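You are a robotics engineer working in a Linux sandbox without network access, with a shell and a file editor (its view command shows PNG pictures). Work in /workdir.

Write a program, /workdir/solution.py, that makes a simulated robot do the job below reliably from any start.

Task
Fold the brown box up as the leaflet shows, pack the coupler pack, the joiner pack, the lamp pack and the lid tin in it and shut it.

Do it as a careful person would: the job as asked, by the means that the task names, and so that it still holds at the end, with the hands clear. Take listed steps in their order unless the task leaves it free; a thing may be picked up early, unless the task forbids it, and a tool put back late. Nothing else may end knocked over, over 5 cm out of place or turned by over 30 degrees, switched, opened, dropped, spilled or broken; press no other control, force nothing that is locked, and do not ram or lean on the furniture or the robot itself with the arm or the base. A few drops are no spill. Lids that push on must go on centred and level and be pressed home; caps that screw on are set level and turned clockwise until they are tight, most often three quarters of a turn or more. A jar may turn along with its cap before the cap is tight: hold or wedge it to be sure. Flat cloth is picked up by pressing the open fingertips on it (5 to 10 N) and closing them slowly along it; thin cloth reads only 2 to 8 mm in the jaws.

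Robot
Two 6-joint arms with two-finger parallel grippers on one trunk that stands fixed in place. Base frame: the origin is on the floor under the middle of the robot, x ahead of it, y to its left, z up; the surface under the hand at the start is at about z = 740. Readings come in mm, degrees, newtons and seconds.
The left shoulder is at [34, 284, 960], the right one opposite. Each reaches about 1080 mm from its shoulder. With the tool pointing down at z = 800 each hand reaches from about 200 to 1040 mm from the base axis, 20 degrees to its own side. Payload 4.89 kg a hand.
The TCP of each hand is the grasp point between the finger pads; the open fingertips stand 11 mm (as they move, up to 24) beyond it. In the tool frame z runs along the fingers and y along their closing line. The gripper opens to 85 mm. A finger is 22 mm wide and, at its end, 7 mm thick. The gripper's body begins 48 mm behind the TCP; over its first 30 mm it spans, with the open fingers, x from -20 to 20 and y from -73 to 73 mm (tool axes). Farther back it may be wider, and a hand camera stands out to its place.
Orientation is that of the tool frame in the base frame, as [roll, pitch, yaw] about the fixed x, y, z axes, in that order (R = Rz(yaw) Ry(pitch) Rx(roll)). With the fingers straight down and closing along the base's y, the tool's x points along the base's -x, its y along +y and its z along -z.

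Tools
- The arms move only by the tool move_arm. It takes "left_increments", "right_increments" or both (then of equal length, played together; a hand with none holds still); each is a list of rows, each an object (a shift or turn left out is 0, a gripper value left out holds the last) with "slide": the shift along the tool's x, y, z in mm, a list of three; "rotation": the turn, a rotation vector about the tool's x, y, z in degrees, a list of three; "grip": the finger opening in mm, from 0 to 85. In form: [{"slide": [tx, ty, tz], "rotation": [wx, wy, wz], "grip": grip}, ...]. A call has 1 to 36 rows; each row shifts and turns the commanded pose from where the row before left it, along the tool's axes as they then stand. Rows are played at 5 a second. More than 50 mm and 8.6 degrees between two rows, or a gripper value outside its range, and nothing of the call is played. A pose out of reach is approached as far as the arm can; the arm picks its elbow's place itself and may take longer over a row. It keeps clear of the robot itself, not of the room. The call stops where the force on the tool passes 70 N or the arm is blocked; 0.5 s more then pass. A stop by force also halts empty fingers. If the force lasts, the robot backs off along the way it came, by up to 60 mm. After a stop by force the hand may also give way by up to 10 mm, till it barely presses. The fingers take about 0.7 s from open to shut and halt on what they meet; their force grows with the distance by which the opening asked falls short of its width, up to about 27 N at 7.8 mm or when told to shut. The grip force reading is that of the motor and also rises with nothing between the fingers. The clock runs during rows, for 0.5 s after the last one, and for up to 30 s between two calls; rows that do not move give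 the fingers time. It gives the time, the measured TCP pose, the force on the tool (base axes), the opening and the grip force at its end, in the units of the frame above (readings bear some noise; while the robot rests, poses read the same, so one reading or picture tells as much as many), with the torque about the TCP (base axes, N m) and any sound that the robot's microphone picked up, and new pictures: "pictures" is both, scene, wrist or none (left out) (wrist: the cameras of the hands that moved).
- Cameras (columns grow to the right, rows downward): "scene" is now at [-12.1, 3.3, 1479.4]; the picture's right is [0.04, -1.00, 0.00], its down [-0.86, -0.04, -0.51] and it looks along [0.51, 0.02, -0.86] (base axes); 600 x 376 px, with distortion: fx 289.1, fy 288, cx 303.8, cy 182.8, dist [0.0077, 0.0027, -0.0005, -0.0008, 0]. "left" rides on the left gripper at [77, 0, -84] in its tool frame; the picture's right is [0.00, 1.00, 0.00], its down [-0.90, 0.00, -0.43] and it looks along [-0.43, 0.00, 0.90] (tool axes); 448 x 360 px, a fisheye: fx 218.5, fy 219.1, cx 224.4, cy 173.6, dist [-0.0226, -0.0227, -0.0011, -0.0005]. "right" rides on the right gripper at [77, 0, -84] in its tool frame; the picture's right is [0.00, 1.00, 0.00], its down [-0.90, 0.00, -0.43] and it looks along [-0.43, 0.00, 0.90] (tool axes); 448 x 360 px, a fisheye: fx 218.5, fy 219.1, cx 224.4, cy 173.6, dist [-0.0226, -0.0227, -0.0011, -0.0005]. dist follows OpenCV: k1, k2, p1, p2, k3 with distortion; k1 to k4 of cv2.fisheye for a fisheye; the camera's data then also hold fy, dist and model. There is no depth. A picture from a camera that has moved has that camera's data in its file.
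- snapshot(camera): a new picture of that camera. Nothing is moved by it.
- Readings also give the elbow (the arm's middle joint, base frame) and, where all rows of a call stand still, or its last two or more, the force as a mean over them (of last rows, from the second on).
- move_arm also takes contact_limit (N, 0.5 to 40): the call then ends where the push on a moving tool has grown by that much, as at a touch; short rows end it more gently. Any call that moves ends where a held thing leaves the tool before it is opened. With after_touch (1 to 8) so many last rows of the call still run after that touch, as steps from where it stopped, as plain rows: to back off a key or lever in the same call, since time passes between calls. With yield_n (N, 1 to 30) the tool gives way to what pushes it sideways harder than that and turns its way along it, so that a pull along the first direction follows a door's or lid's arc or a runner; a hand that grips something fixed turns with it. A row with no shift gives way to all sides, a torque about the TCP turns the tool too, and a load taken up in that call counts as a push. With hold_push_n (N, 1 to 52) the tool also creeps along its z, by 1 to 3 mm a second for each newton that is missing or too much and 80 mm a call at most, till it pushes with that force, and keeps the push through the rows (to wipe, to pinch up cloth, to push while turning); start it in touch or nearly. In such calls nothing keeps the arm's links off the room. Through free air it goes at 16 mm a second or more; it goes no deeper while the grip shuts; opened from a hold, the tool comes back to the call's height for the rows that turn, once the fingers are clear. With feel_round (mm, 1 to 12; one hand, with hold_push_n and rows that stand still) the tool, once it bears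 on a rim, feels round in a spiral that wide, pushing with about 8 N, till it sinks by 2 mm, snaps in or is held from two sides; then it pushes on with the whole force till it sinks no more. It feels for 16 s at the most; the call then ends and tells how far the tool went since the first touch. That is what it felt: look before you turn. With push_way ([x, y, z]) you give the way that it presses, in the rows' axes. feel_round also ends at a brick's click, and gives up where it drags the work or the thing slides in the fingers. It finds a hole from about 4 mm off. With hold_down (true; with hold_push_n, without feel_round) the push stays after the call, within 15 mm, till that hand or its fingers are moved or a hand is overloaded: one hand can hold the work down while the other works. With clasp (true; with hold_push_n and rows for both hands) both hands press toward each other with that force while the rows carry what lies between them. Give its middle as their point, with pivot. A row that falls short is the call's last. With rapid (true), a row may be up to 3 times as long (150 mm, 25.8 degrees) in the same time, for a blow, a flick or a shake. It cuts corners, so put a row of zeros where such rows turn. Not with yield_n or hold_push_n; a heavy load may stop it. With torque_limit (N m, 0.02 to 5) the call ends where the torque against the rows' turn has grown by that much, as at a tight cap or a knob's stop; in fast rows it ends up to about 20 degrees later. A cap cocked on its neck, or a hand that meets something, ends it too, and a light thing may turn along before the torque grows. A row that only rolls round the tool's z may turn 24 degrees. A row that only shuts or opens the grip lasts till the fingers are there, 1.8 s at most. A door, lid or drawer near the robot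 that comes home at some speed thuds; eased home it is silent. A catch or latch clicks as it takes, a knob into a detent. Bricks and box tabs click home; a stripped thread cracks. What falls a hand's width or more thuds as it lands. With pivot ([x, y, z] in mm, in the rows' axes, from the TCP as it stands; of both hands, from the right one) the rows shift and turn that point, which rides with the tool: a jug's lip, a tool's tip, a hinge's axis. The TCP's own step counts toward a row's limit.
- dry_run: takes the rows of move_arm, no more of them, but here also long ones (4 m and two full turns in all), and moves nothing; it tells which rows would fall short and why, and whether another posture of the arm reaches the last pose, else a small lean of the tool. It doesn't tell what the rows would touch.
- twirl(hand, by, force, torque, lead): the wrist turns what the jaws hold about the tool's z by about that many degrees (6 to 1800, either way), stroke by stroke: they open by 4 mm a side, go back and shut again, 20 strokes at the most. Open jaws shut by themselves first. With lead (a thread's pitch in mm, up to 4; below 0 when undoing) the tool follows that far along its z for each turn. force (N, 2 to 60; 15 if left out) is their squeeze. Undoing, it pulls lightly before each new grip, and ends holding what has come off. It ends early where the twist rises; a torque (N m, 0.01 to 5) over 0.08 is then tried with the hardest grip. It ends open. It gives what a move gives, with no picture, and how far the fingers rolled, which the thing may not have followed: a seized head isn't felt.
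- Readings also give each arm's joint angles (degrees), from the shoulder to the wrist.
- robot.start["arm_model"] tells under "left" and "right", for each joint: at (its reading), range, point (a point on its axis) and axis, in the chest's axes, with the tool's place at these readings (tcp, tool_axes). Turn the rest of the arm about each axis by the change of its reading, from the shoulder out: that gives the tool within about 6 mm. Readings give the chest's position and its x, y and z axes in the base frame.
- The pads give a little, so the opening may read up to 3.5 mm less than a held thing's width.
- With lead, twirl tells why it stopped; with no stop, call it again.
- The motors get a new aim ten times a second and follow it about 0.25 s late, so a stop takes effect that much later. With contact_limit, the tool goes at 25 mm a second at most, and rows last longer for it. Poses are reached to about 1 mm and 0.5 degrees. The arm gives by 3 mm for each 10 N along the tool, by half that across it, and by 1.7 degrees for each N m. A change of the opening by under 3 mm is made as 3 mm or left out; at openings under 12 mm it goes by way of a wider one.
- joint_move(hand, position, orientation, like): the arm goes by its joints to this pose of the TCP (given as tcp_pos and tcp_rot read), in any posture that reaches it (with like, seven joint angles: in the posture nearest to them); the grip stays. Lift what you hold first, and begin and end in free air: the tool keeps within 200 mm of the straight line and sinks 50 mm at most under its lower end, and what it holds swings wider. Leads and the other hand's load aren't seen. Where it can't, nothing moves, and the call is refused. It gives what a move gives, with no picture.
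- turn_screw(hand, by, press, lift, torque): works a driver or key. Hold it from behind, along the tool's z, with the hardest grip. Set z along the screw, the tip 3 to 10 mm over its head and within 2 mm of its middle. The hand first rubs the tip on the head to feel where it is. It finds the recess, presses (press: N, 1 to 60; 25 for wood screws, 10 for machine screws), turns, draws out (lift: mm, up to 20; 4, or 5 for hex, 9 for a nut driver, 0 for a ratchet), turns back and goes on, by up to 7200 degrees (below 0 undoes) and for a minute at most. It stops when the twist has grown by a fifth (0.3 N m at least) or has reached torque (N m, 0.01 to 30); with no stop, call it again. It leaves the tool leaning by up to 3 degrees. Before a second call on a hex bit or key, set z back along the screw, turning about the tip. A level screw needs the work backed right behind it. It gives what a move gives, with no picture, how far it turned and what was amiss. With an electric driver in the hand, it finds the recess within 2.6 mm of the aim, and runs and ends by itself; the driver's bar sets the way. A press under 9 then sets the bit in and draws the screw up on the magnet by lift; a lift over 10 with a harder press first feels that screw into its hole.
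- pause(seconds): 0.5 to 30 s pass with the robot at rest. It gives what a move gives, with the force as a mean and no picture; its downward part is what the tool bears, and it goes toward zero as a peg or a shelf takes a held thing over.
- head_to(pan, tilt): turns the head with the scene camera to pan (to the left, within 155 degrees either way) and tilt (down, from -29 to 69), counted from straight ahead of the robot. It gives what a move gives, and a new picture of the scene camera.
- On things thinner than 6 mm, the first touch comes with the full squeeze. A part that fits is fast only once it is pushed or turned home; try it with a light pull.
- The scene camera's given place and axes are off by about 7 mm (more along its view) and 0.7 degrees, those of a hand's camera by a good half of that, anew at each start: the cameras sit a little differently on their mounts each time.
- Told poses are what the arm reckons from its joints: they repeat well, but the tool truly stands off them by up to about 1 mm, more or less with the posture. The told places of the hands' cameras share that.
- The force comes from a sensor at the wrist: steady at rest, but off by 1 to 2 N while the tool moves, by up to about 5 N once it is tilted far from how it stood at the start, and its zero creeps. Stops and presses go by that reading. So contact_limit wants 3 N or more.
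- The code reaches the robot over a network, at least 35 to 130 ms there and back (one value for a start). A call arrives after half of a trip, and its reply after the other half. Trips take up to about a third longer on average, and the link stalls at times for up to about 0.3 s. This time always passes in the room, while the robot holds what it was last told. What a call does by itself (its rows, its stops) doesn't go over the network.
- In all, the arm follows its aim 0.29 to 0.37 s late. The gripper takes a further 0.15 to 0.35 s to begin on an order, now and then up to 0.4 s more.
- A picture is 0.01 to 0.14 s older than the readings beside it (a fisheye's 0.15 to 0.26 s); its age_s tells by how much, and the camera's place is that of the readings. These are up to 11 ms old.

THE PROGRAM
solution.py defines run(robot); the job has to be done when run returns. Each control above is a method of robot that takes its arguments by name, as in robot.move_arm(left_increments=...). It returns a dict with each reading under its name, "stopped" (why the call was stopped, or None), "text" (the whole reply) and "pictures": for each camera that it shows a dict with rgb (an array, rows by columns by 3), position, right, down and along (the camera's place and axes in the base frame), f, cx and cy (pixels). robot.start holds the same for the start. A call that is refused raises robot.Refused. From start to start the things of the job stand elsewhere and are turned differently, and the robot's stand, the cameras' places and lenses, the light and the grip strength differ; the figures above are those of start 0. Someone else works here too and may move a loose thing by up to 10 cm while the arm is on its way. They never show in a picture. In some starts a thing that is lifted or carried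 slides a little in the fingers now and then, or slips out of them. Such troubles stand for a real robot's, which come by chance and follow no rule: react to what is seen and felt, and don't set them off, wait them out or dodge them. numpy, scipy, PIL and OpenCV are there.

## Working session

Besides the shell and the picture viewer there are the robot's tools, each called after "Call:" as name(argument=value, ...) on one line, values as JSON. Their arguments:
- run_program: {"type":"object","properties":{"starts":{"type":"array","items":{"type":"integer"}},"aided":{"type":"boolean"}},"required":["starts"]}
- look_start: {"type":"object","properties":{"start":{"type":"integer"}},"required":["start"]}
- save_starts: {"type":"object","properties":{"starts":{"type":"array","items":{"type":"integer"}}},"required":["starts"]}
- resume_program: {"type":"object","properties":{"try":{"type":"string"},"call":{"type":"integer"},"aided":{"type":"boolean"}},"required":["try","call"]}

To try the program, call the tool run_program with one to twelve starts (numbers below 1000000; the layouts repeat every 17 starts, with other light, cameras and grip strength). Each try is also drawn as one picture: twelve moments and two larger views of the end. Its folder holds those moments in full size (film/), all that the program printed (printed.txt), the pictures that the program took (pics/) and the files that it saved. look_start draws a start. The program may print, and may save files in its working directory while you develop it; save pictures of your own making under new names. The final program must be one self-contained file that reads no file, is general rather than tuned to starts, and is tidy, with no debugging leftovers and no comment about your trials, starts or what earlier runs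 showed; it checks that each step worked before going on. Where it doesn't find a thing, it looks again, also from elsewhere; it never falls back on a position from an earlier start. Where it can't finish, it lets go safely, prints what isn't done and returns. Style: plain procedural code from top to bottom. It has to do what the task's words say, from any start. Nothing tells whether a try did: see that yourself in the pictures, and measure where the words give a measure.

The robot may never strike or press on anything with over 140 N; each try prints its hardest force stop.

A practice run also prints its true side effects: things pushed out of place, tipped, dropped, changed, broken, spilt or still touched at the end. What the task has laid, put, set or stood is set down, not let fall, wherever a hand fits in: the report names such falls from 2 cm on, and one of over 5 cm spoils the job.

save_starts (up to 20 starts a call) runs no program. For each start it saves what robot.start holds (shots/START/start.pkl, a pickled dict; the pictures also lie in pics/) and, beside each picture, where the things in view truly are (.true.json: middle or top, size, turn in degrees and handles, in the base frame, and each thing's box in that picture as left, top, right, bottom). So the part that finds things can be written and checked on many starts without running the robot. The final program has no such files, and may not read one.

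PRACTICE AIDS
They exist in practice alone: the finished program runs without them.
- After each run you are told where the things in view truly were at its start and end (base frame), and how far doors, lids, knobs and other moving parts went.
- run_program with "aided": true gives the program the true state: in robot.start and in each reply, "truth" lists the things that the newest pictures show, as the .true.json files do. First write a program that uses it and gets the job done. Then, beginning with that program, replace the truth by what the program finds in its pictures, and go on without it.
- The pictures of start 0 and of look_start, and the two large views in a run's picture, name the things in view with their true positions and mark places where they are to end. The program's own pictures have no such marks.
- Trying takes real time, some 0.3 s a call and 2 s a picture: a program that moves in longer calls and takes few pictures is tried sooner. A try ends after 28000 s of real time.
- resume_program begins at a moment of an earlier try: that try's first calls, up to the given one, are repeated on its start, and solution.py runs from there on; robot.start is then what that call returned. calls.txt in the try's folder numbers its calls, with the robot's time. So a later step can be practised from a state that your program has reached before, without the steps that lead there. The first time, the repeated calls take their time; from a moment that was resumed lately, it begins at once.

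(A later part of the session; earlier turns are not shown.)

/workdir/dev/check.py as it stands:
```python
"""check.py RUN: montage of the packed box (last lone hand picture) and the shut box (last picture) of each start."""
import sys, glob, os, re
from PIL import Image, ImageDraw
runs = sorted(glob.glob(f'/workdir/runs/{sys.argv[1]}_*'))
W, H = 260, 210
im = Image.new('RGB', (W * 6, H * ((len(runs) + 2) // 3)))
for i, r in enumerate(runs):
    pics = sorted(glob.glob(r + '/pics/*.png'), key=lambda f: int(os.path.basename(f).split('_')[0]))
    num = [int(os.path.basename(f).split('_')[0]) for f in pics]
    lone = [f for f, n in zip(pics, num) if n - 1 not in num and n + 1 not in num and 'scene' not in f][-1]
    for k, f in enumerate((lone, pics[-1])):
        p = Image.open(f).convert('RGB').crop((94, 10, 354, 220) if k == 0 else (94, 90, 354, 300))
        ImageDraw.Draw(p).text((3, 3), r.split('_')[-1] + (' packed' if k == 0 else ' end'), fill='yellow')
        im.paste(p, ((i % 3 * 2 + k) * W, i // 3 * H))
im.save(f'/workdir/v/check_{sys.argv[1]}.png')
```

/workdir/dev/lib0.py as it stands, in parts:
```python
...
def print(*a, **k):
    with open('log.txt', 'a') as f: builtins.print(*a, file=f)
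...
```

View /workdir/v/check_074.png

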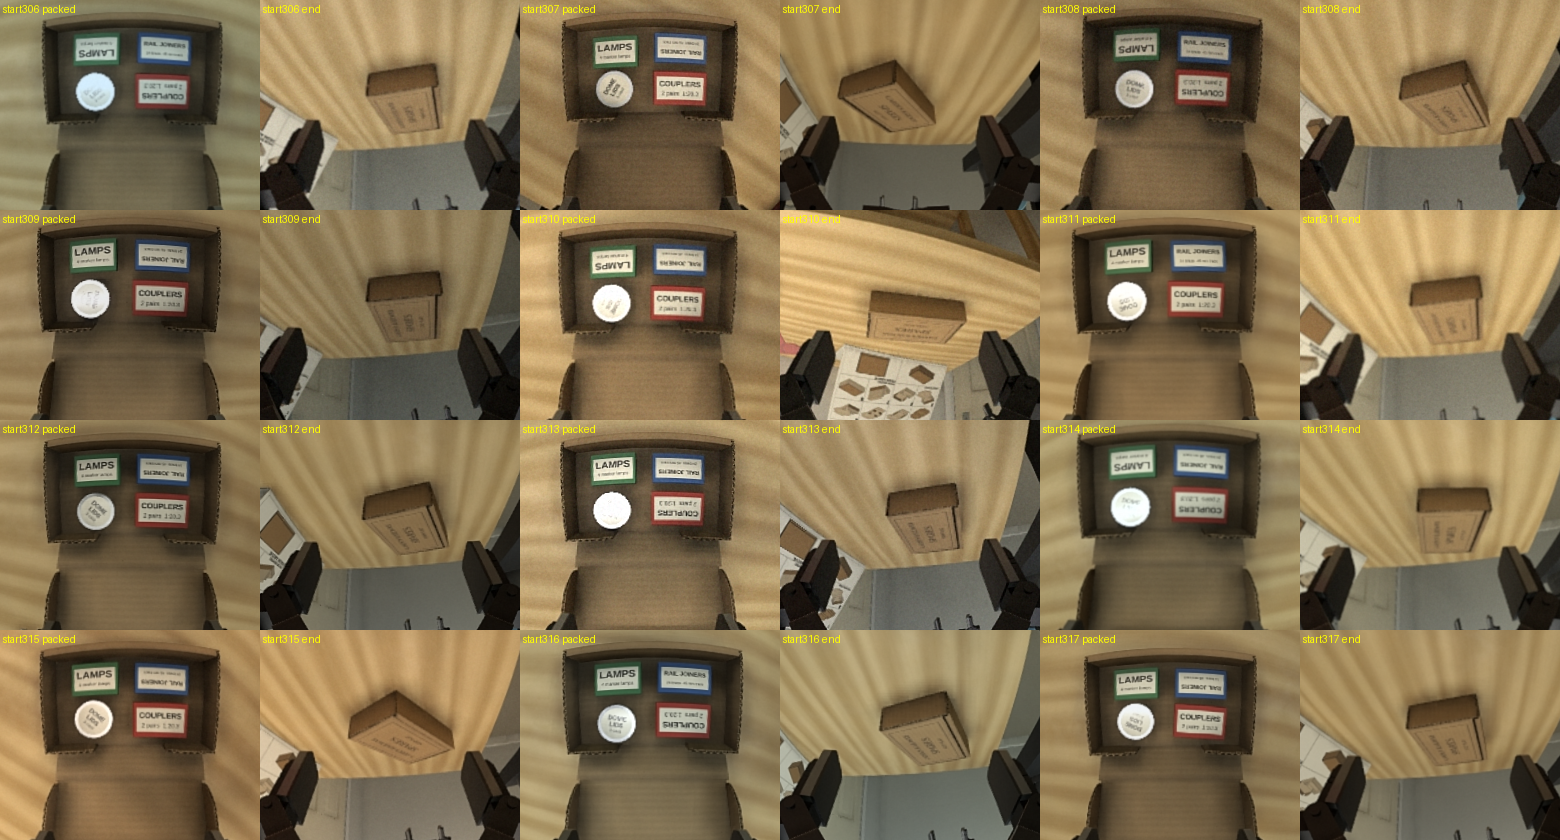

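Call:
run_program(starts=[318,319,320,321,322,48211,730519,999983])

```text
start 318: the program ran to its end; ended at 969 s after 546 calls; force stops 0; side effects: none; picture: runs/075_start318/film.png
truly, at the start (base frame, mm): brown box middle [623.0, -49.0, 741.0], turned -34.0 degrees; coupler pack middle [570.0, 201.0, 749.0], turned -52.0 degrees; brown box inside top [624.0, -48.0, 743.0], turned -34.0 degrees; joiner pack middle [463.0, 87.0, 749.0], turned -5.0 degrees; lamp pack middle [896.0, -49.0, 749.0], turned -171.0 degrees; lid tin middle [816.0, -159.0, 749.0], turned -73.0 degrees; brown box inner wall middle [549.0, -160.0, 741.0], turned to -0.0 degrees (shut 90.0, open 0.0); brown box wall top middle [563.0, -139.0, 741.0], turned to -0.0 degrees (shut 90.0, open 0.0); brown box front wall middle [577.0, -117.0, 741.0], turned to -0.0 degrees (shut 90.0, open 0.0); brown box left front ear middle [481.0, -56.0, 741.0], turned to -0.0 degrees (shut 90.0, open 0.0); brown box right front ear middle [671.0, -182.0, 741.0], turned to -0.0 degrees (shut 90.0, open 0.0); brown box left side middle [528.0, 14.0, 741.0], turned to 0.0 degrees (shut 90.0, open 0.0); brown box right side middle [718.0, -112.0, 741.0], turned to 0.0 degrees (shut 90.0, open 0.0); brown box left lid wing middle [625.0, 142.0, 741.0], turned to 0.0 degrees (shut 90.0, open 0.0); brown box back wall middle [668.0, 19.0, 741.0], turned to -0.0 degrees (shut 90.0, open 0.0); brown box left back ear middle [573.0, 82.0, 741.0], turned to 0.0 degrees (shut 90.0, open 0.0)
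truly, at the end (base frame, mm): brown box wall top middle [604.0, -102.0, 788.0], turned to 72.2 degrees (shut 90.0, open 0.0); brown box left side middle [558.0, -5.0, 764.0], turned to 89.6 degrees (shut 90.0, open 0.0); brown box front wall middle [603.0, -105.0, 764.0], turned to 89.7 degrees (shut 90.0, open 0.0); brown box inner wall middle [606.0, -99.0, 766.0], turned to 106.4 degrees (shut 90.0, open 0.0); brown box lid flap middle [609.0, -95.0, 768.0], turned to 86.5 degrees (shut 90.0, open 0.0); brown box back wall middle [668.0, -5.0, 764.0], turned to 87.2 degrees (shut 90.0, open 0.0); brown box lid middle [639.0, -49.0, 786.0], turned to 93.1 degrees (shut 90.0, open 0.0); brown box right side middle [712.0, -105.0, 764.0], turned to 89.6 degrees (shut 90.0, open 0.0); folded red t-shirt middle [903.0, -352.0, 771.0], turned 46.0 degrees; box leaflet middle [926.0, 304.0, 873.0], turned -51.0 degrees; folded red t-shirt middle [901.0, -340.0, 750.0], turned 44.0 degrees
truly, parts that move: brown box inner wall turns from 90 (shut) to 0 (open) degrees: -0 at the start, -0 to 145.4 on the way, 106.4 at the end; brown box wall top turns from 90 (shut) to 0 (open) degrees: -0 at the start, -0 to 82 on the way, 72.2 at the end; brown box front wall turns from 90 (shut) to 0 (open) degrees: -0 at the start, -0.3 to 90.6 on the way, 89.7 at the end; brown box left front ear turns from 90 (shut) to 0 (open) degrees: -0 at the start, -1.6 to 151.7 on the way, 89.6 at the end; brown box right front ear turns from 90 (shut) to 0 (open) degrees: -0 at the start, -3.4 to 151.6 on the way, 89.6 at the end; brown box left side turns from 90 (shut) to 0 (open) degrees: 0 at the start, 0 to 135.1 on the way, 89.6 at the end; brown box right side turns from 90 (shut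) to 0 (open) degrees: 0 at the start, 0 to 136.1 on the way, 89.6 at the end; brown box left lid wing turns from 90 (shut) to 0 (open) degrees: 0 at the start, 0 to 163.7 on the way, 93.6 at the end
The box is folded, packed and shut.

start 319: the program ran to its end; ended at 863 s after 503 calls; force stops 0; side effects: none; picture: runs/075_start319/film.png
truly, at the start (base frame, mm): brown box middle [467.0, -121.0, 741.0], turned -145.0 degrees; coupler pack middle [580.0, 164.0, 749.0], turned -157.0 degrees; brown box inside top [468.0, -123.0, 743.0], turned -145.0 degrees; joiner pack middle [247.0, 160.0, 749.0], turned 75.0 degrees; lamp pack middle [299.0, -277.0, 749.0], turned 92.0 degrees; lid tin middle [266.0, -179.0, 749.0], turned 178.0 degrees; brown box lid flap middle [599.0, -311.0, 741.0], turned to 0.0 degrees (shut 90.0, open 0.0); brown box lid middle [558.0, -251.0, 741.0], turned to -0.0 degrees (shut 90.0, open 0.0); brown box left front ear middle [513.0, 13.0, 741.0], turned to -0.0 degrees (shut 90.0, open 0.0); brown box right lid wing middle [474.0, -313.0, 741.0], turned to 0.0 degrees (shut 90.0, open 0.0); box leaflet middle [824.0, 11.0, 873.0], turned -82.0 degrees; brown box left lid wing middle [644.0, -195.0, 741.0], turned to 0.0 degrees (shut 90.0, open 0.0); brown box back wall middle [514.0, -189.0, 741.0], turned to -0.0 degrees (shut 90.0, open 0.0); brown box left side middle [561.0, -56.0, 741.0], turned to 0.0 degrees (shut 90.0, open 0.0); brown box right back ear middle [420.0, -253.0, 741.0], turned to 0.0 degrees (shut 90.0, open 0.0); red t-shirt middle [734.0, -600.0, 743.0], its own corners (two of the hem, then the upper outer ends) [[474.0, -417.0, 742.0], [475.0, -782.0, 745.0], [861.0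, -874.0, 745.0], [861.0, -325.0, 743.0]], the middle of its top edge [958.0, -600.0, 742.0], 100% lying open
truly, at the end (base frame, mm): folded red t-shirt middle [340.0, -487.0, 771.0], turned 1.0 degrees; folded red t-shirt middle [347.0, -477.0, 750.0], turned -1.0 degrees; brown box wall top middle [447.0, -74.0, 787.0], turned to 76.7 degrees (shut 90.0, open 0.0); brown box front wall middle [445.0, -71.0, 764.0], turned to 89.5 degrees (shut 90.0, open 0.0); brown box inner wall middle [449.0, -77.0, 766.0], turned to 102.2 degrees (shut 90.0, open 0.0); brown box right lid wing middle [409.0, -172.0, 770.0], turned to 95.2 degrees (shut 90.0, open 0.0); brown box lid flap middle [451.0, -81.0, 767.0], turned to 86.3 degrees (shut 90.0, open 0.0); brown box right side middle [402.0, -172.0, 764.0], turned to 89.6 degrees (shut 90.0, open 0.0); brown box back wall middle [511.0, -171.0, 764.0], turned to 87.2 degrees (shut 90.0, open 0.0); brown box left side middle [554.0, -70.0, 764.0], turned to 89.6 degrees (shut 90.0, open 0.0); brown box lid middle [482.0, -127.0, 786.0], turned to 93.3 degrees (shut 90.0, open 0.0); red t-shirt middle [734.0, -600.0, 743.0], its own corners (two of the hem, then the upper outer ends) [[474.0, -417.0, 742.0], [475.0, -782.0, 745.0], [861.0, -874.0, 745.0], [861.0, -325.0, 743.0]], the middle of its top edge [958.0, -600.0, 742.0], 100% lying open; box leaflet middle [824.0, 11.0, 873.0], turned -82.0 degrees
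truly, parts that move: brown box lid flap turns from 90 (shut) to 0 (open) degrees: 0 at the start, 0 to 133.7 on the way, 86.3 at the end; brown box lid turns from 90 (shut) to 0 (open) degrees: -0 at the start, -0.1 to 93.6 on the way, 93.3 at the end; brown box left front ear turns from 90 (shut) to 0 (open) degrees: -0 at the start, -2.7 to 151.6 on the way, 89.6 at the end; brown box right lid wing turns from 90 (shut) to 0 (open) degrees: 0 at the start, 0 to 167 on the way, 95.2 at the end; brown box left lid wing turns from 90 (shut) to 0 (open) degrees: 0 at the start, 0 to 165.7 on the way, 94.4 at the end; brown box back wall turns from 90 (shut) to 0 (open) degrees: -0 at the start, -0.4 to 90.6 on the way, 87.2 at the end; brown box left side turns from 90 (shut) to 0 (open) degrees: 0 at the start, 0 to 135.7 on the way, 89.6 at the end; brown box right back ear turns from 90 (shut) to 0 (open) degrees: 0 at the start, -1 to 154.1 on the way, 89.4 at the end
The box is folded, packed and shut.

start 320: the program ran to its end; ended at 900 s after 513 calls; force stops 0; side effects: none; picture: runs/075_start320/film.png
truly, at the start (base frame, mm): brown box middle [404.0, 4.0, 741.0], turned -86.0 degrees; coupler pack middle [299.0, 172.0, 749.0], turned 169.0 degrees; brown box inside top [406.0, 4.0, 743.0], turned -86.0 degrees; joiner pack middle [428.0, 241.0, 749.0], turned -81.0 degrees; lamp pack middle [524.0, -182.0, 749.0], turned 54.0 degrees; lid tin middle [389.0, -203.0, 749.0], turned -171.0 degrees; brown box left back ear middle [478.0, 122.0, 741.0], turned to 0.0 degrees (shut 90.0, open 0.0); brown box left lid wing middle [558.0, 117.0, 741.0], turned to 0.0 degrees (shut 90.0, open 0.0); brown box left side middle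 [397.0, 117.0, 741.0], turned to 0.0 degrees (shut 90.0, open 0.0); brown box right lid wing middle [571.0, -89.0, 741.0], turned to 0.0 degrees (shut 90.0, open 0.0); brown box lid middle [562.0, 14.0, 741.0], turned to -0.0 degrees (shut 90.0, open 0.0); brown box back wall middle [486.0, 9.0, 741.0], turned to -0.0 degrees (shut 90.0, open 0.0); brown box right back ear middle [492.0, -105.0, 741.0], turned to 0.0 degrees (shut 90.0, open 0.0); box leaflet middle [781.0, 12.0, 873.0], turned -86.0 degrees; brown box lid flap middle [634.0, 18.0, 741.0], turned to 0.0 degrees (shut 90.0, open 0.0); brown box left front ear middle [313.0, 112.0, 741.0], turned to -0.0 degrees (shut 90.0, open 0.0)
truly, at the end (base frame, mm): folded red t-shirt middle [340.0, -437.0, 771.0], turned 1.0 degrees; folded red t-shirt middle [347.0, -428.0, 750.0], turned -1.0 degrees; brown box right side middle [410.0, -89.0, 764.0], turned to 89.7 degrees (shut 90.0, open 0.0); brown box left side middle [402.0, 94.0, 764.0], turned to 89.7 degrees (shut 90.0, open 0.0); brown box lid middle [413.0, 2.0, 786.0], turned to 93.3 degrees (shut 90.0, open 0.0); brown box wall top middle [350.0, 0.0, 787.0], turned to 77.3 degrees (shut 90.0, open 0.0); brown box lid flap middle [358.0, 0.0, 767.0], turned to 86.3 degrees (shut 90.0, open 0.0); brown box inner wall middle [354.0, 0.0, 766.0], turned to 101.6 degrees (shut 90.0, open 0.0); brown box front wall middle [347.0, -1.0, 764.0], turned to 89.5 degrees (shut 90.0, open 0.0); brown box back wall middle [466.0, 5.0, 764.0], turned to 87.2 degrees (shut 90.0, open 0.0)
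truly, parts that move: brown box left back ear turns from 90 (shut) to 0 (open) degrees: 0 at the start, -2.5 to 154.9 on the way, 89.4 at the end; brown box left lid wing turns from 90 (shut) to 0 (open) degrees: 0 at the start, 0 to 165 on the way, 94.5 at the end; brown box left side turns from 90 (shut) to 0 (open) degrees: 0 at the start, 0 to 135.7 on the way, 89.7 at the end; brown box right lid wing turns from 90 (shut) to 0 (open) degrees: 0 at the start, 0 to 165 on the way, 94.6 at the end; brown box lid turns from 90 (shut) to 0 (open) degrees: -0 at the start, -0.1 to 95.3 on the way, 93.3 at the end; brown box back wall turns from 90 (shut) to 0 (open) degrees: -0 at the start, -0.2 to 90.6 on the way, 87.2 at the end; brown box right back ear turns from 90 (shut) to 0 (open) degrees: 0 at the start, -3.7 to 154 on the way, 89.4 at the end; brown box lid flap turns from 90 (shut) to 0 (open) degrees: 0 at the start, -0.1 to 135.3 on the way, 86.3 at the end
The box is folded, packed and shut.

start 321: the program ran to its end; ended at 892 s after 506 calls; force stops 0; side effects: none; picture: runs/075_start321/film.png
truly, at the start (base frame, mm): brown box middle [380.0, 3.0, 741.0], turned -99.0 degrees; coupler pack middle [371.0, 231.0, 749.0], turned 14.0 degrees; brown box inside top [382.0, 3.0, 743.0], turned -99.0 degrees; joiner pack middle [485.0, 195.0, 749.0], turned 112.0 degrees; lamp pack middle [540.0, -238.0, 749.0], turned 21.0 degrees; lid tin middle [283.0, -216.0, 749.0], turned -144.0 degrees; brown box left lid wing middle [556.0, 79.0, 741.0], turned to 0.0 degrees (shut 90.0, open 0.0); brown box left back ear middle [479.0, 102.0, 741.0], turned to 0.0 degrees (shut 90.0, open 0.0); brown box left side middle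 [399.0, 116.0, 741.0], turned to 0.0 degrees (shut 90.0, open 0.0); red t-shirt middle [734.0, -550.0, 743.0], its own corners (two of the hem, then the upper outer ends) [[474.0, -367.0, 742.0], [475.0, -732.0, 745.0], [861.0, -824.0, 745.0], [861.0, -275.0, 743.0]], the middle of its top edge [958.0, -550.0, 742.0], 100% lying open; brown box right lid wing middle [522.0, -125.0, 741.0], turned to 0.0 degrees (shut 90.0, open 0.0); box leaflet middle [824.0, 12.0, 873.0], turned -81.0 degrees; brown box lid middle [537.0, -23.0, 741.0], turned to -0.0 degrees (shut 90.0, open 0.0); brown box lid flap middle [608.0, -35.0, 741.0], turned to 0.0 degrees (shut 90.0, open 0.0); brown box back wall middle [461.0, -10.0, 741.0], turned to -0.0 degrees (shut 90.0, open 0.0); brown box left front ear middle [316.0, 129.0, 741.0], turned to -0.0 degrees (shut 90.0, open 0.0)
truly, at the end (base frame, mm): folded red t-shirt middle [340.0, -437.0, 771.0], turned 1.0 degrees; folded red t-shirt middle [347.0, -427.0, 750.0], turned -1.0 degrees; brown box left side middle [399.0, 94.0, 764.0], turned to 89.7 degrees (shut 90.0, open 0.0); brown box right side middle [367.0, -87.0, 764.0], turned to 89.7 degrees (shut 90.0, open 0.0); brown box lid middle [390.0, 2.0, 786.0], turned to 93.4 degrees (shut 90.0, open 0.0); brown box wall top middle [328.0, 13.0, 787.0], turned to 76.6 degrees (shut 90.0, open 0.0); brown box back wall middle [442.0, -7.0, 764.0], turned to 87.3 degrees (shut 90.0, open 0.0); brown box lid flap middle [336.0, 12.0, 767.0], turned to 86.2 degrees (shut 90.0, open 0.0); brown box inner wall middle [331.0, 13.0, 766.0], turned to 102.2 degrees (shut 90.0, open 0.0); brown box front wall middle [324.0, 14.0, 764.0], turned to 89.5 degrees (shut 90.0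, open 0.0)
truly, parts that move: brown box left lid wing turns from 90 (shut) to 0 (open) degrees: 0 at the start, 0 to 165.6 on the way, 94.9 at the end; brown box left back ear turns from 90 (shut) to 0 (open) degrees: 0 at the start, -3 to 155 on the way, 89.4 at the end; brown box left side turns from 90 (shut) to 0 (open) degrees: 0 at the start, 0 to 135.9 on the way, 89.7 at the end; brown box right lid wing turns from 90 (shut) to 0 (open) degrees: 0 at the start, 0 to 165.7 on the way, 94.9 at the end; brown box lid turns from 90 (shut) to 0 (open) degrees: -0 at the start, -0.1 to 94.5 on the way, 93.4 at the end; brown box lid flap turns from 90 (shut) to 0 (open) degrees: 0 at the start, 0 to 135.4 on the way, 86.2 at the end; brown box back wall turns from 90 (shut) to 0 (open) degrees: -0 at the start, -0.2 to 90.6 on the way, 87.3 at the end; brown box left front ear turns from 90 (shut) to 0 (open) degrees: -0 at the start, -3 to 153.4 on the way, 89.6 at the end
The box is folded, packed and shut.

start 322: the program ran to its end; ended at 882 s after 509 calls; force stops 0; side effects: none; picture: runs/075_start322/film.png
truly, at the start (base frame, mm): brown box middle [422.0, 21.0, 741.0], turned -61.0 degrees; coupler pack middle [385.0, 250.0, 749.0], turned -2.0 degrees; brown box inside top [424.0, 22.0, 743.0], turned -61.0 degrees; joiner pack middle [515.0, 281.0, 749.0], turned 32.0 degrees; lamp pack middle [459.0, -228.0, 749.0], turned 115.0 degrees; lid tin middle [609.0, -101.0, 749.0], turned -20.0 degrees; brown box right side middle [477.0, -79.0, 741.0], turned to 0.0 degrees (shut 90.0, open 0.0); brown box right back ear middle [548.0, -39.0, 741.0], turned to 0.0 degrees (shut 90.0, open 0.0); brown box right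 front ear middle [403.0, -119.0, 741.0], turned to -0.0 degrees (shut 90.0, open 0.0); brown box left lid wing middle [513.0, 189.0, 741.0], turned to 0.0 degrees (shut 90.0, open 0.0); brown box right lid wing middle [613.0, 8.0, 741.0], turned to 0.0 degrees (shut 90.0, open 0.0); brown box lid flap middle [624.0, 132.0, 741.0], turned to 0.0 degrees (shut 90.0, open 0.0); folded red t-shirt middle [440.0, -437.0, 771.0], turned 1.0 degrees; folded red t-shirt middle [447.0, -428.0, 750.0], turned -1.0 degrees; brown box lid middle [561.0, 98.0, 741.0], turned to -0.0 degrees (shut 90.0, open 0.0); brown box left back ear middle [438.0, 160.0, 741.0], turned to 0.0 degrees (shut 90.0, open 0.0)
truly, at the end (base frame, mm): folded red t-shirt middle [440.0, -437.0, 771.0], turned 1.0 degrees; folded red t-shirt middle [447.0, -428.0, 750.0], turned -1.0 degrees; brown box left lid wing middle [389.0, 96.0, 770.0], turned to 94.7 degrees (shut 90.0, open 0.0); brown box left side middle [382.0, 99.0, 764.0], turned to 89.6 degrees (shut 90.0, open 0.0); brown box right side middle [470.0, -61.0, 764.0], turned to 89.6 degrees (shut 90.0, open 0.0); brown box wall top middle [377.0, -8.0, 787.0], turned to 79.7 degrees (shut 90.0, open 0.0); brown box front wall middle [374.0, -10.0, 764.0], turned to 89.5 degrees (shut 90.0, open 0.0); brown box inner wall middle [380.0, -6.0, 766.0], turned to 99.2 degrees (shut 90.0, open 0.0); brown box lid flap middle [384.0, -4.0, 767.0], turned to 86.3 degrees (shut 90.0, open 0.0); brown box back wall middle [479.0, 48.0, 764.0], turned to 87.2 degrees (shut 90.0, open 0.0); brown box lid middle [432.0, 22.0, 786.0], turned to 93.3 degrees (shut 90.0, open 0.0)
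truly, parts that move: brown box right side turns from 90 (shut) to 0 (open) degrees: 0 at the start, 0 to 136.1 on the way, 89.6 at the end; brown box right back ear turns from 90 (shut) to 0 (open) degrees: 0 at the start, -3.4 to 153.8 on the way, 89.4 at the end; brown box right front ear turns from 90 (shut) to 0 (open) degrees: -0 at the start, -3.4 to 152 on the way, 89.6 at the end; brown box left lid wing turns from 90 (shut) to 0 (open) degrees: 0 at the start, 0 to 165.7 on the way, 94.7 at the end; brown box right lid wing turns from 90 (shut) to 0 (open) degrees: 0 at the start, 0 to 164.9 on the way, 94.3 at the end; brown box lid flap turns from 90 (shut) to 0 (open) degrees: 0 at the start, 0 to 135.3 on the way, 86.3 at the end; brown box lid turns from 90 (shut) to 0 (open) degrees: -0 at the start, -0.2 to 93.7 on the way, 93.3 at the end; brown box left back ear turns from 90 (shut) to 0 (open) degrees: 0 at the start, -2.5 to 155.2 on the way, 89.4 at the end
The box is folded, packed and shut.

start 48211: the program ran to its end; ended at 877 s after 505 calls; force stops 0; side effects: none; picture: runs/075_start48211/film.png
truly, at the start (base frame, mm): brown box middle [422.0, 21.0, 741.0], turned -61.0 degrees; coupler pack middle [385.0, 250.0, 749.0], turned -2.0 degrees; brown box inside top [424.0, 22.0, 743.0], turned -61.0 degrees; joiner pack middle [515.0, 281.0, 749.0], turned 32.0 degrees; lamp pack middle [459.0, -228.0, 749.0], turned 115.0 degrees; lid tin middle [609.0, -101.0, 749.0], turned -20.0 degrees; brown box right side middle [477.0, -79.0, 741.0], turned to 0.0 degrees (shut 90.0, open 0.0); brown box right front ear middle [403.0, -119.0, 741.0], turned to -0.0 degrees (shut 90.0, open 0.0); folded red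 t-shirt middle [440.0, -437.0, 771.0], turned 1.0 degrees; brown box right back ear middle [548.0, -39.0, 741.0], turned to 0.0 degrees (shut 90.0, open 0.0); folded red t-shirt middle [447.0, -428.0, 750.0], turned -1.0 degrees; brown box lid flap middle [624.0, 132.0, 741.0], turned to 0.0 degrees (shut 90.0, open 0.0); brown box right lid wing middle [613.0, 8.0, 741.0], turned to 0.0 degrees (shut 90.0, open 0.0); brown box left lid wing middle [513.0, 189.0, 741.0], turned to 0.0 degrees (shut 90.0, open 0.0); brown box front wall middle [350.0, -18.0, 741.0], turned to -0.0 degrees (shut 90.0, open 0.0); brown box wall top middle [328.0, -31.0, 741.0], turned to -0.0 degrees (shut 90.0, open 0.0)
truly, at the end (base frame, mm): folded red t-shirt middle [440.0, -437.0, 771.0], turned 1.0 degrees; folded red t-shirt middle [447.0, -428.0, 750.0], turned -1.0 degrees; brown box left lid wing middle [388.0, 96.0, 770.0], turned to 94.0 degrees (shut 90.0, open 0.0); brown box left side middle [382.0, 98.0, 764.0], turned to 89.6 degrees (shut 90.0, open 0.0); brown box right side middle [471.0, -62.0, 764.0], turned to 89.6 degrees (shut 90.0, open 0.0); brown box wall top middle [377.0, -9.0, 787.0], turned to 82.3 degrees (shut 90.0, open 0.0); brown box front wall middle [374.0, -11.0, 764.0], turned to 89.4 degrees (shut 90.0, open 0.0); brown box lid flap middle [384.0, -5.0, 768.0], turned to 86.7 degrees (shut 90.0, open 0.0); brown box inner wall middle [380.0, -7.0, 765.0], turned to 96.7 degrees (shut 90.0, open 0.0); brown box back wall middle [479.0, 48.0, 764.0], turned to 87.2 degrees (shut 90.0, open 0.0); brown box lid middle [432.0, 22.0, 786.0], turned to 92.9 degrees (shut 90.0, open 0.0)
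truly, parts that move: brown box right side turns from 90 (shut) to 0 (open) degrees: 0 at the start, 0 to 136.5 on the way, 89.6 at the end; brown box right front ear turns from 90 (shut) to 0 (open) degrees: -0 at the start, -4.3 to 151.3 on the way, 89.6 at the end; brown box right back ear turns from 90 (shut) to 0 (open) degrees: 0 at the start, -4.3 to 154.4 on the way, 89.4 at the end; brown box lid flap turns from 90 (shut) to 0 (open) degrees: 0 at the start, 0 to 136.2 on the way, 86.7 at the end; brown box right lid wing turns from 90 (shut) to 0 (open) degrees: 0 at the start, 0 to 164.8 on the way, 94.2 at the end; brown box left lid wing turns from 90 (shut) to 0 (open) degrees: 0 at the start, 0 to 164.5 on the way, 94 at the end; brown box front wall turns from 90 (shut) to 0 (open) degrees: -0 at the start, -0.1 to 90.6 on the way, 89.4 at the end; brown box wall top turns from 90 (shut) to 0 (open) degrees: -0 at the start, -0 to 87.3 on the way, 82.3 at the end
The box is folded, packed and shut.

start 730519: the program ran to its end; ended at 980 s after 549 calls; force stops 0; side effects: none; picture: runs/075_start730519/film.png
truly, at the start (base frame, mm): brown box middle [623.0, -49.0, 741.0], turned -34.0 degrees; coupler pack middle [570.0, 201.0, 749.0], turned -52.0 degrees; brown box inside top [624.0, -48.0, 743.0], turned -34.0 degrees; joiner pack middle [463.0, 87.0, 749.0], turned -5.0 degrees; lamp pack middle [896.0, -49.0, 749.0], turned -171.0 degrees; lid tin middle [816.0, -159.0, 749.0], turned -73.0 degrees; brown box inner wall middle [549.0, -160.0, 741.0], turned to -0.0 degrees (shut 90.0, open 0.0); brown box wall top middle [563.0, -139.0, 741.0], turned to -0.0 degrees (shut 90.0, open 0.0); brown box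 front wall middle [577.0, -117.0, 741.0], turned to -0.0 degrees (shut 90.0, open 0.0); brown box right front ear middle [671.0, -182.0, 741.0], turned to -0.0 degrees (shut 90.0, open 0.0); brown box right side middle [718.0, -112.0, 741.0], turned to 0.0 degrees (shut 90.0, open 0.0); brown box left front ear middle [481.0, -56.0, 741.0], turned to -0.0 degrees (shut 90.0, open 0.0); brown box left side middle [528.0, 14.0, 741.0], turned to 0.0 degrees (shut 90.0, open 0.0); brown box left lid wing middle [625.0, 142.0, 741.0], turned to 0.0 degrees (shut 90.0, open 0.0); brown box back wall middle [668.0, 19.0, 741.0], turned to -0.0 degrees (shut 90.0, open 0.0); brown box right back ear middle [762.0, -44.0, 741.0], turned to 0.0 degrees (shut 90.0, open 0.0)
truly, at the end (base frame, mm): brown box wall top middle [605.0, -102.0, 787.0], turned to 79.5 degrees (shut 90.0, open 0.0); brown box left side middle [558.0, -6.0, 764.0], turned to 89.6 degrees (shut 90.0, open 0.0); brown box front wall middle [603.0, -105.0, 764.0], turned to 89.5 degrees (shut 90.0, open 0.0); brown box inner wall middle [607.0, -99.0, 766.0], turned to 99.4 degrees (shut 90.0, open 0.0); brown box lid flap middle [610.0, -95.0, 768.0], turned to 86.5 degrees (shut 90.0, open 0.0); brown box back wall middle [668.0, -4.0, 764.0], turned to 87.2 degrees (shut 90.0, open 0.0); brown box lid middle [639.0, -49.0, 786.0], turned to 93.1 degrees (shut 90.0, open 0.0); brown box right side middle [713.0, -104.0, 764.0], turned to 89.6 degrees (shut 90.0, open 0.0); folded red t-shirt middle [903.0, -352.0, 771.0], turned 46.0 degrees; box leaflet middle [926.0, 304.0, 873.0], turned -51.0 degrees; folded red t-shirt middle [901.0, -340.0, 750.0], turned 44.0 degrees
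truly, parts that move: brown box inner wall turns from 90 (shut) to 0 (open) degrees: -0 at the start, -0 to 146.2 on the way, 99.4 at the end; brown box wall top turns from 90 (shut) to 0 (open) degrees: -0 at the start, -0 to 81.3 on the way, 79.5 at the end; brown box front wall turns from 90 (shut) to 0 (open) degrees: -0 at the start, -0.1 to 90.6 on the way, 89.5 at the end; brown box right front ear turns from 90 (shut) to 0 (open) degrees: -0 at the start, -3.7 to 150.7 on the way, 89.6 at the end; brown box right side turns from 90 (shut) to 0 (open) degrees: 0 at the start, 0 to 136.2 on the way, 89.6 at the end; brown box left front ear turns from 90 (shut) to 0 (open) degrees: -0 at the start, -0.7 to 154.5 on the way, 89.6 at the end; brown box left side turns from 90 (shut) to 0 (open) degrees: 0 at the start, 0 to 134.6 on the way, 89.6 at the end; brown box left lid wing turns from 90 (shut) to 0 (open) degrees: 0 at the start, 0 to 163.7 on the way, 93.6 at the end
The box is folded, packed and shut.

start 999983: the program ran to its end; ended at 868 s after 514 calls; force stops 0; side effects: none; picture: runs/075_start999983/film.png
truly, at the start (base frame, mm): brown box middle [493.0, 78.0, 741.0], turned -58.0 degrees; coupler pack middle [516.0, 302.0, 749.0], turned 99.0 degrees; brown box inside top [495.0, 79.0, 743.0], turned -58.0 degrees; joiner pack middle [447.0, 384.0, 749.0], turned -31.0 degrees; lamp pack middle [595.0, -121.0, 749.0], turned 53.0 degrees; lid tin middle [376.0, -123.0, 749.0], turned 47.0 degrees; brown box right front ear middle [482.0, -64.0, 741.0], turned to -0.0 degrees (shut 90.0, open 0.0); brown box right side middle [554.0, -19.0, 741.0], turned to 0.0 degrees (shut 90.0, open 0.0); brown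 box right back ear middle [622.0, 24.0, 741.0], turned to 0.0 degrees (shut 90.0, open 0.0); brown box front wall middle [424.0, 34.0, 741.0], turned to -0.0 degrees (shut 90.0, open 0.0); brown box wall top middle [402.0, 21.0, 741.0], turned to -0.0 degrees (shut 90.0, open 0.0); brown box inner wall middle [380.0, 7.0, 741.0], turned to -0.0 degrees (shut 90.0, open 0.0); brown box right lid wing middle [684.0, 76.0, 741.0], turned to 0.0 degrees (shut 90.0, open 0.0); brown box back wall middle [563.0, 121.0, 741.0], turned to -0.0 degrees (shut 90.0, open 0.0); folded red t-shirt middle [440.0, -337.0, 771.0], turned 1.0 degrees; brown box lid flap middle [688.0, 200.0, 741.0], turned to 0.0 degrees (shut 90.0, open 0.0)
truly, at the end (base frame, mm): folded red t-shirt middle [440.0, -337.0, 771.0], turned 1.0 degrees; folded red t-shirt middle [447.0, -327.0, 750.0], turned -1.0 degrees; brown box left lid wing middle [459.0, 153.0, 769.0], turned to 95.0 degrees (shut 90.0, open 0.0); brown box left side middle [452.0, 155.0, 764.0], turned to 89.7 degrees (shut 90.0, open 0.0); brown box right side middle [549.0, 0.0, 764.0], turned to 89.7 degrees (shut 90.0, open 0.0); brown box wall top middle [453.0, 48.0, 787.0], turned to 80.7 degrees (shut 90.0, open 0.0); brown box front wall middle [450.0, 46.0, 764.0], turned to 89.4 degrees (shut 90.0, open 0.0); brown box inner wall middle [456.0, 50.0, 765.0], turned to 98.3 degrees (shut 90.0, open 0.0); brown box lid flap middle [460.0, 52.0, 766.0], turned to 85.7 degrees (shut 90.0, open 0.0); brown box back wall middle [551.0, 110.0, 764.0], turned to 87.3 degrees (shut 90.0, open 0.0); brown box lid middle [506.0, 81.0, 785.0], turned to 94.0 degrees (shut 90.0, open 0.0)
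truly, parts that move: brown box right front ear turns from 90 (shut) to 0 (open) degrees: -0 at the start, -2.5 to 153.7 on the way, 89.6 at the end; brown box right side turns from 90 (shut) to 0 (open) degrees: 0 at the start, 0 to 135.6 on the way, 89.7 at the end; brown box right back ear turns from 90 (shut) to 0 (open) degrees: 0 at the start, -2.4 to 152.8 on the way, 89.4 at the end; brown box front wall turns from 90 (shut) to 0 (open) degrees: -0 at the start, -0.1 to 90.6 on the way, 89.4 at the end; brown box wall top turns from 90 (shut) to 0 (open) degrees: -0 at the start, -0 to 82.8 on the way, 80.7 at the end; brown box inner wall turns from 90 (shut) to 0 (open) degrees: -0 at the start, -0 to 144.8 on the way, 98.3 at the end; brown box right lid wing turns from 90 (shut) to 0 (open) degrees: 0 at the start, 0 to 164.5 on the way, 94 at the end; brown box back wall turns from 90 (shut) to 0 (open) degrees: -0 at the start, -0.2 to 90.6 on the way, 87.3 at the end
The box is folded, packed and shut.
```

```bash
cd /workdir && python3 dev/check.py 075; sed -n 1,6p runs/075_start318/calls.txt | cut -c1-160; for d in runs/074_* runs/075_*; do echo "$(basename $d) calls $(grep -c '^[0-9]' $d/calls.txt) pics $(ls $d/pics/*.png | wc -l) $(cmp -s $d/solution.py solution.py && echo same) $(wc -l < $d/printed.txt)"; done; ls dev
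```

```text
1 1.1 s pause
2 1.1 s snapshot
3 5.5 s move_arm
4 9.7 s move_arm
5 10.7 s pause
6 10.8 s snapshot
074_start306 calls 510 pics 97 same 1
074_start307 calls 522 pics 98 same 1
074_start308 calls 507 pics 97 same 1
074_start309 calls 518 pics 99 same 1
074_start310 calls 516 pics 100 same 1
074_start311 calls 540 pics 103 same 1
074_start312 calls 543 pics 107 same 1
074_start313 calls 565 pics 108 same 1
074_start314 calls 512 pics 99 same 1
074_start315 calls 512 pics 98 same 1
074_start316 calls 531 pics 103 same 1
074_start317 calls 516 pics 100 same 1
075_start318 calls 546 pics 104 same 1
075_start319 calls 503 pics 97 same 1
075_start320 calls 513 pics 100 same 1
075_start321 calls 506 pics 97 same 1
075_start322 calls 509 pics 98 same 1
075_start48211 calls 505 pics 97 same 1
075_start730519 calls 549 pics 106 same 1
075_start999983 calls 514 pics 98 same 1
b.sh
build.sh
cam.py
check.py
clear.py
coarse.py
col.py
crop.py
e.py
e0.py
e1.py
e2.py
e3.py
ear.py
final.py
fit2.py
fit3.py
fitt.py
geo.py
hyp.py
last.sh
lastpics.py
lib0.py
margins.sh
masks.py
mk.sh
mont.py
moved.py
near.py
ov.py
ov2.py
res.py
rs.py
show.png
show.py
steps.py
sum.sh
top.py
tt.py
vis.py
```

View /workdir/v/check_075.png

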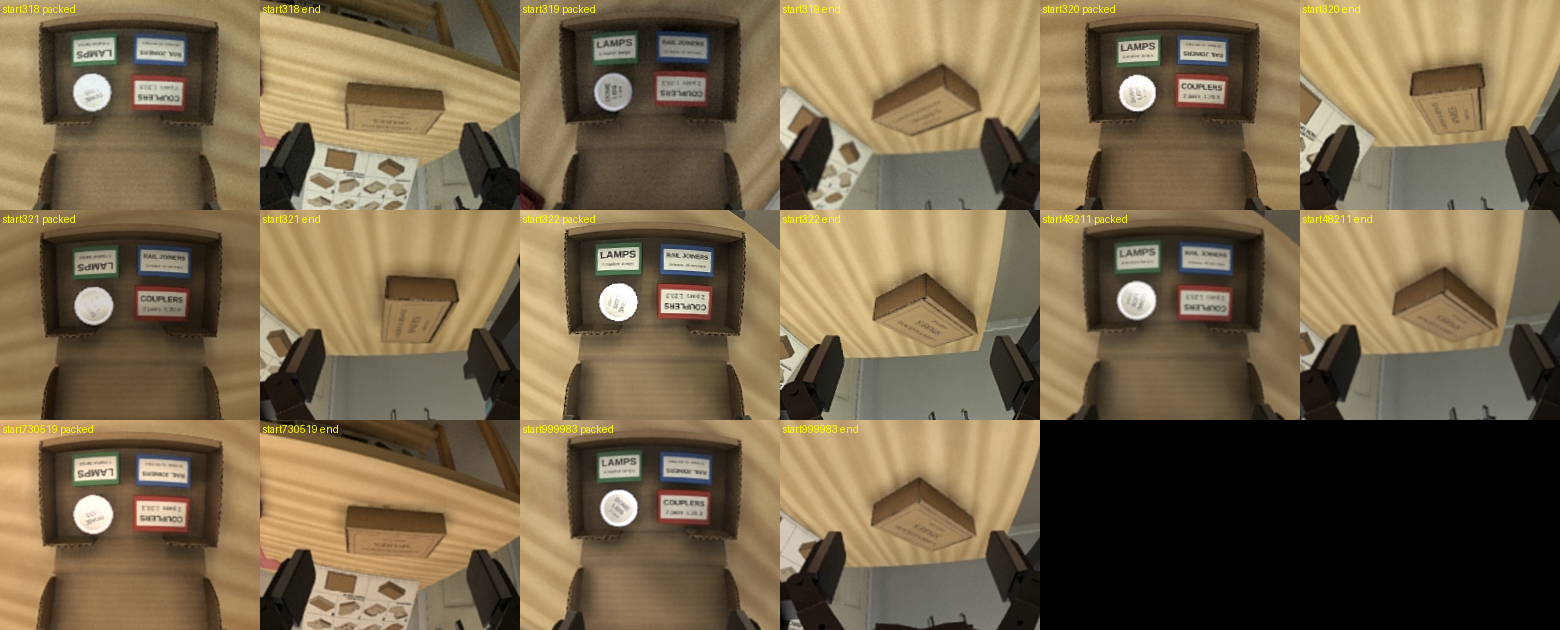

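```bash
cd /workdir && python3 - <<'E'
import glob,os
for r in sorted(glob.glob('runs/07[45]_*')):
    pics=sorted(glob.glob(r+'/pics/*.png'),key=lambda f:int(os.path.basename(f).split('_')[0]))
    s='';last=-9
    for f in pics:
        n,c=os.path.basename(f)[:-4].split('_')[:2]; n=int(n)
        s+=('' if n==last+1 else ' ')+c[0]; last=n
    s=s.replace(' lr','.').replace(' ','')
    print(os.path.basename(r).ljust(16),s)
E
```

```text
074_start306     slrslllrrr...............................l.lr.rl.lr.r.l...
074_start307     slrslllrrr...............................l.lr.rl.lrr.r.l...
074_start308     slrslllrrr...............................l.lr.rl.lr.r.r...
074_start309     slrslllrrr.................s..............l.lr.rll.lr.r.l...
074_start310     slrslllrrr....................s...........ll.lr.rl.lrr.r.r...
074_start311     slrslllrrr...........l...........s...........l.lr.rl.lr.r.l...
074_start312     slrslllrrr..................s..s...s...........l.lr.rl.lrr.r.r...
074_start313     slrslllrrr..........................l..l.......l.lr.rl.lrr.r.l...
074_start314     slrslllrrr.................s...s...........l.lr.rl.lr.r.l...
074_start315     slrslllrrr...............................l.lr.rl.lrr.r.r...
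074_start316     slrslllrrr.......lr............s...l..........l.lr.rl.lr.r.r...
074_start317     slrslllrrr....................s...........ll.lr.rl.lrr.r.l...
075_start318     slrslllrrr....................s...l..........l.lr.rl.lrr.r.r...
075_start319     slrslllrrr...............lr...............l.lr.rl.lr.r.l...
075_start320     slrslllrrr....................s...........l.lr.rll.lrr.r.l...
075_start321     slrslllrrr...............................l.lr.rl.lr.r.l...
075_start322     slrslllrrr..............s.................l.lr.rl.lr.r.r...
075_start48211   slrslllrrr...............................l.lr.rl.lr.r.r...
075_start730519  slrslllrrr..............s......s...l..........l.lr.rll.lrr.r.r...
075_start999983  slrslllrrr...............................l.lr.rl.lrr.r.r...
```

```bash
cd /workdir && cmp solution.py old/final_074.py && echo identical && python3 -m py_compile solution.py && echo compiles && wc -l solution.py && grep -nE "open\(|truth|pickle|imwrite|np\.save|np\.load" solution.py | head
```

```text
identical
compiles
1396 solution.py
```

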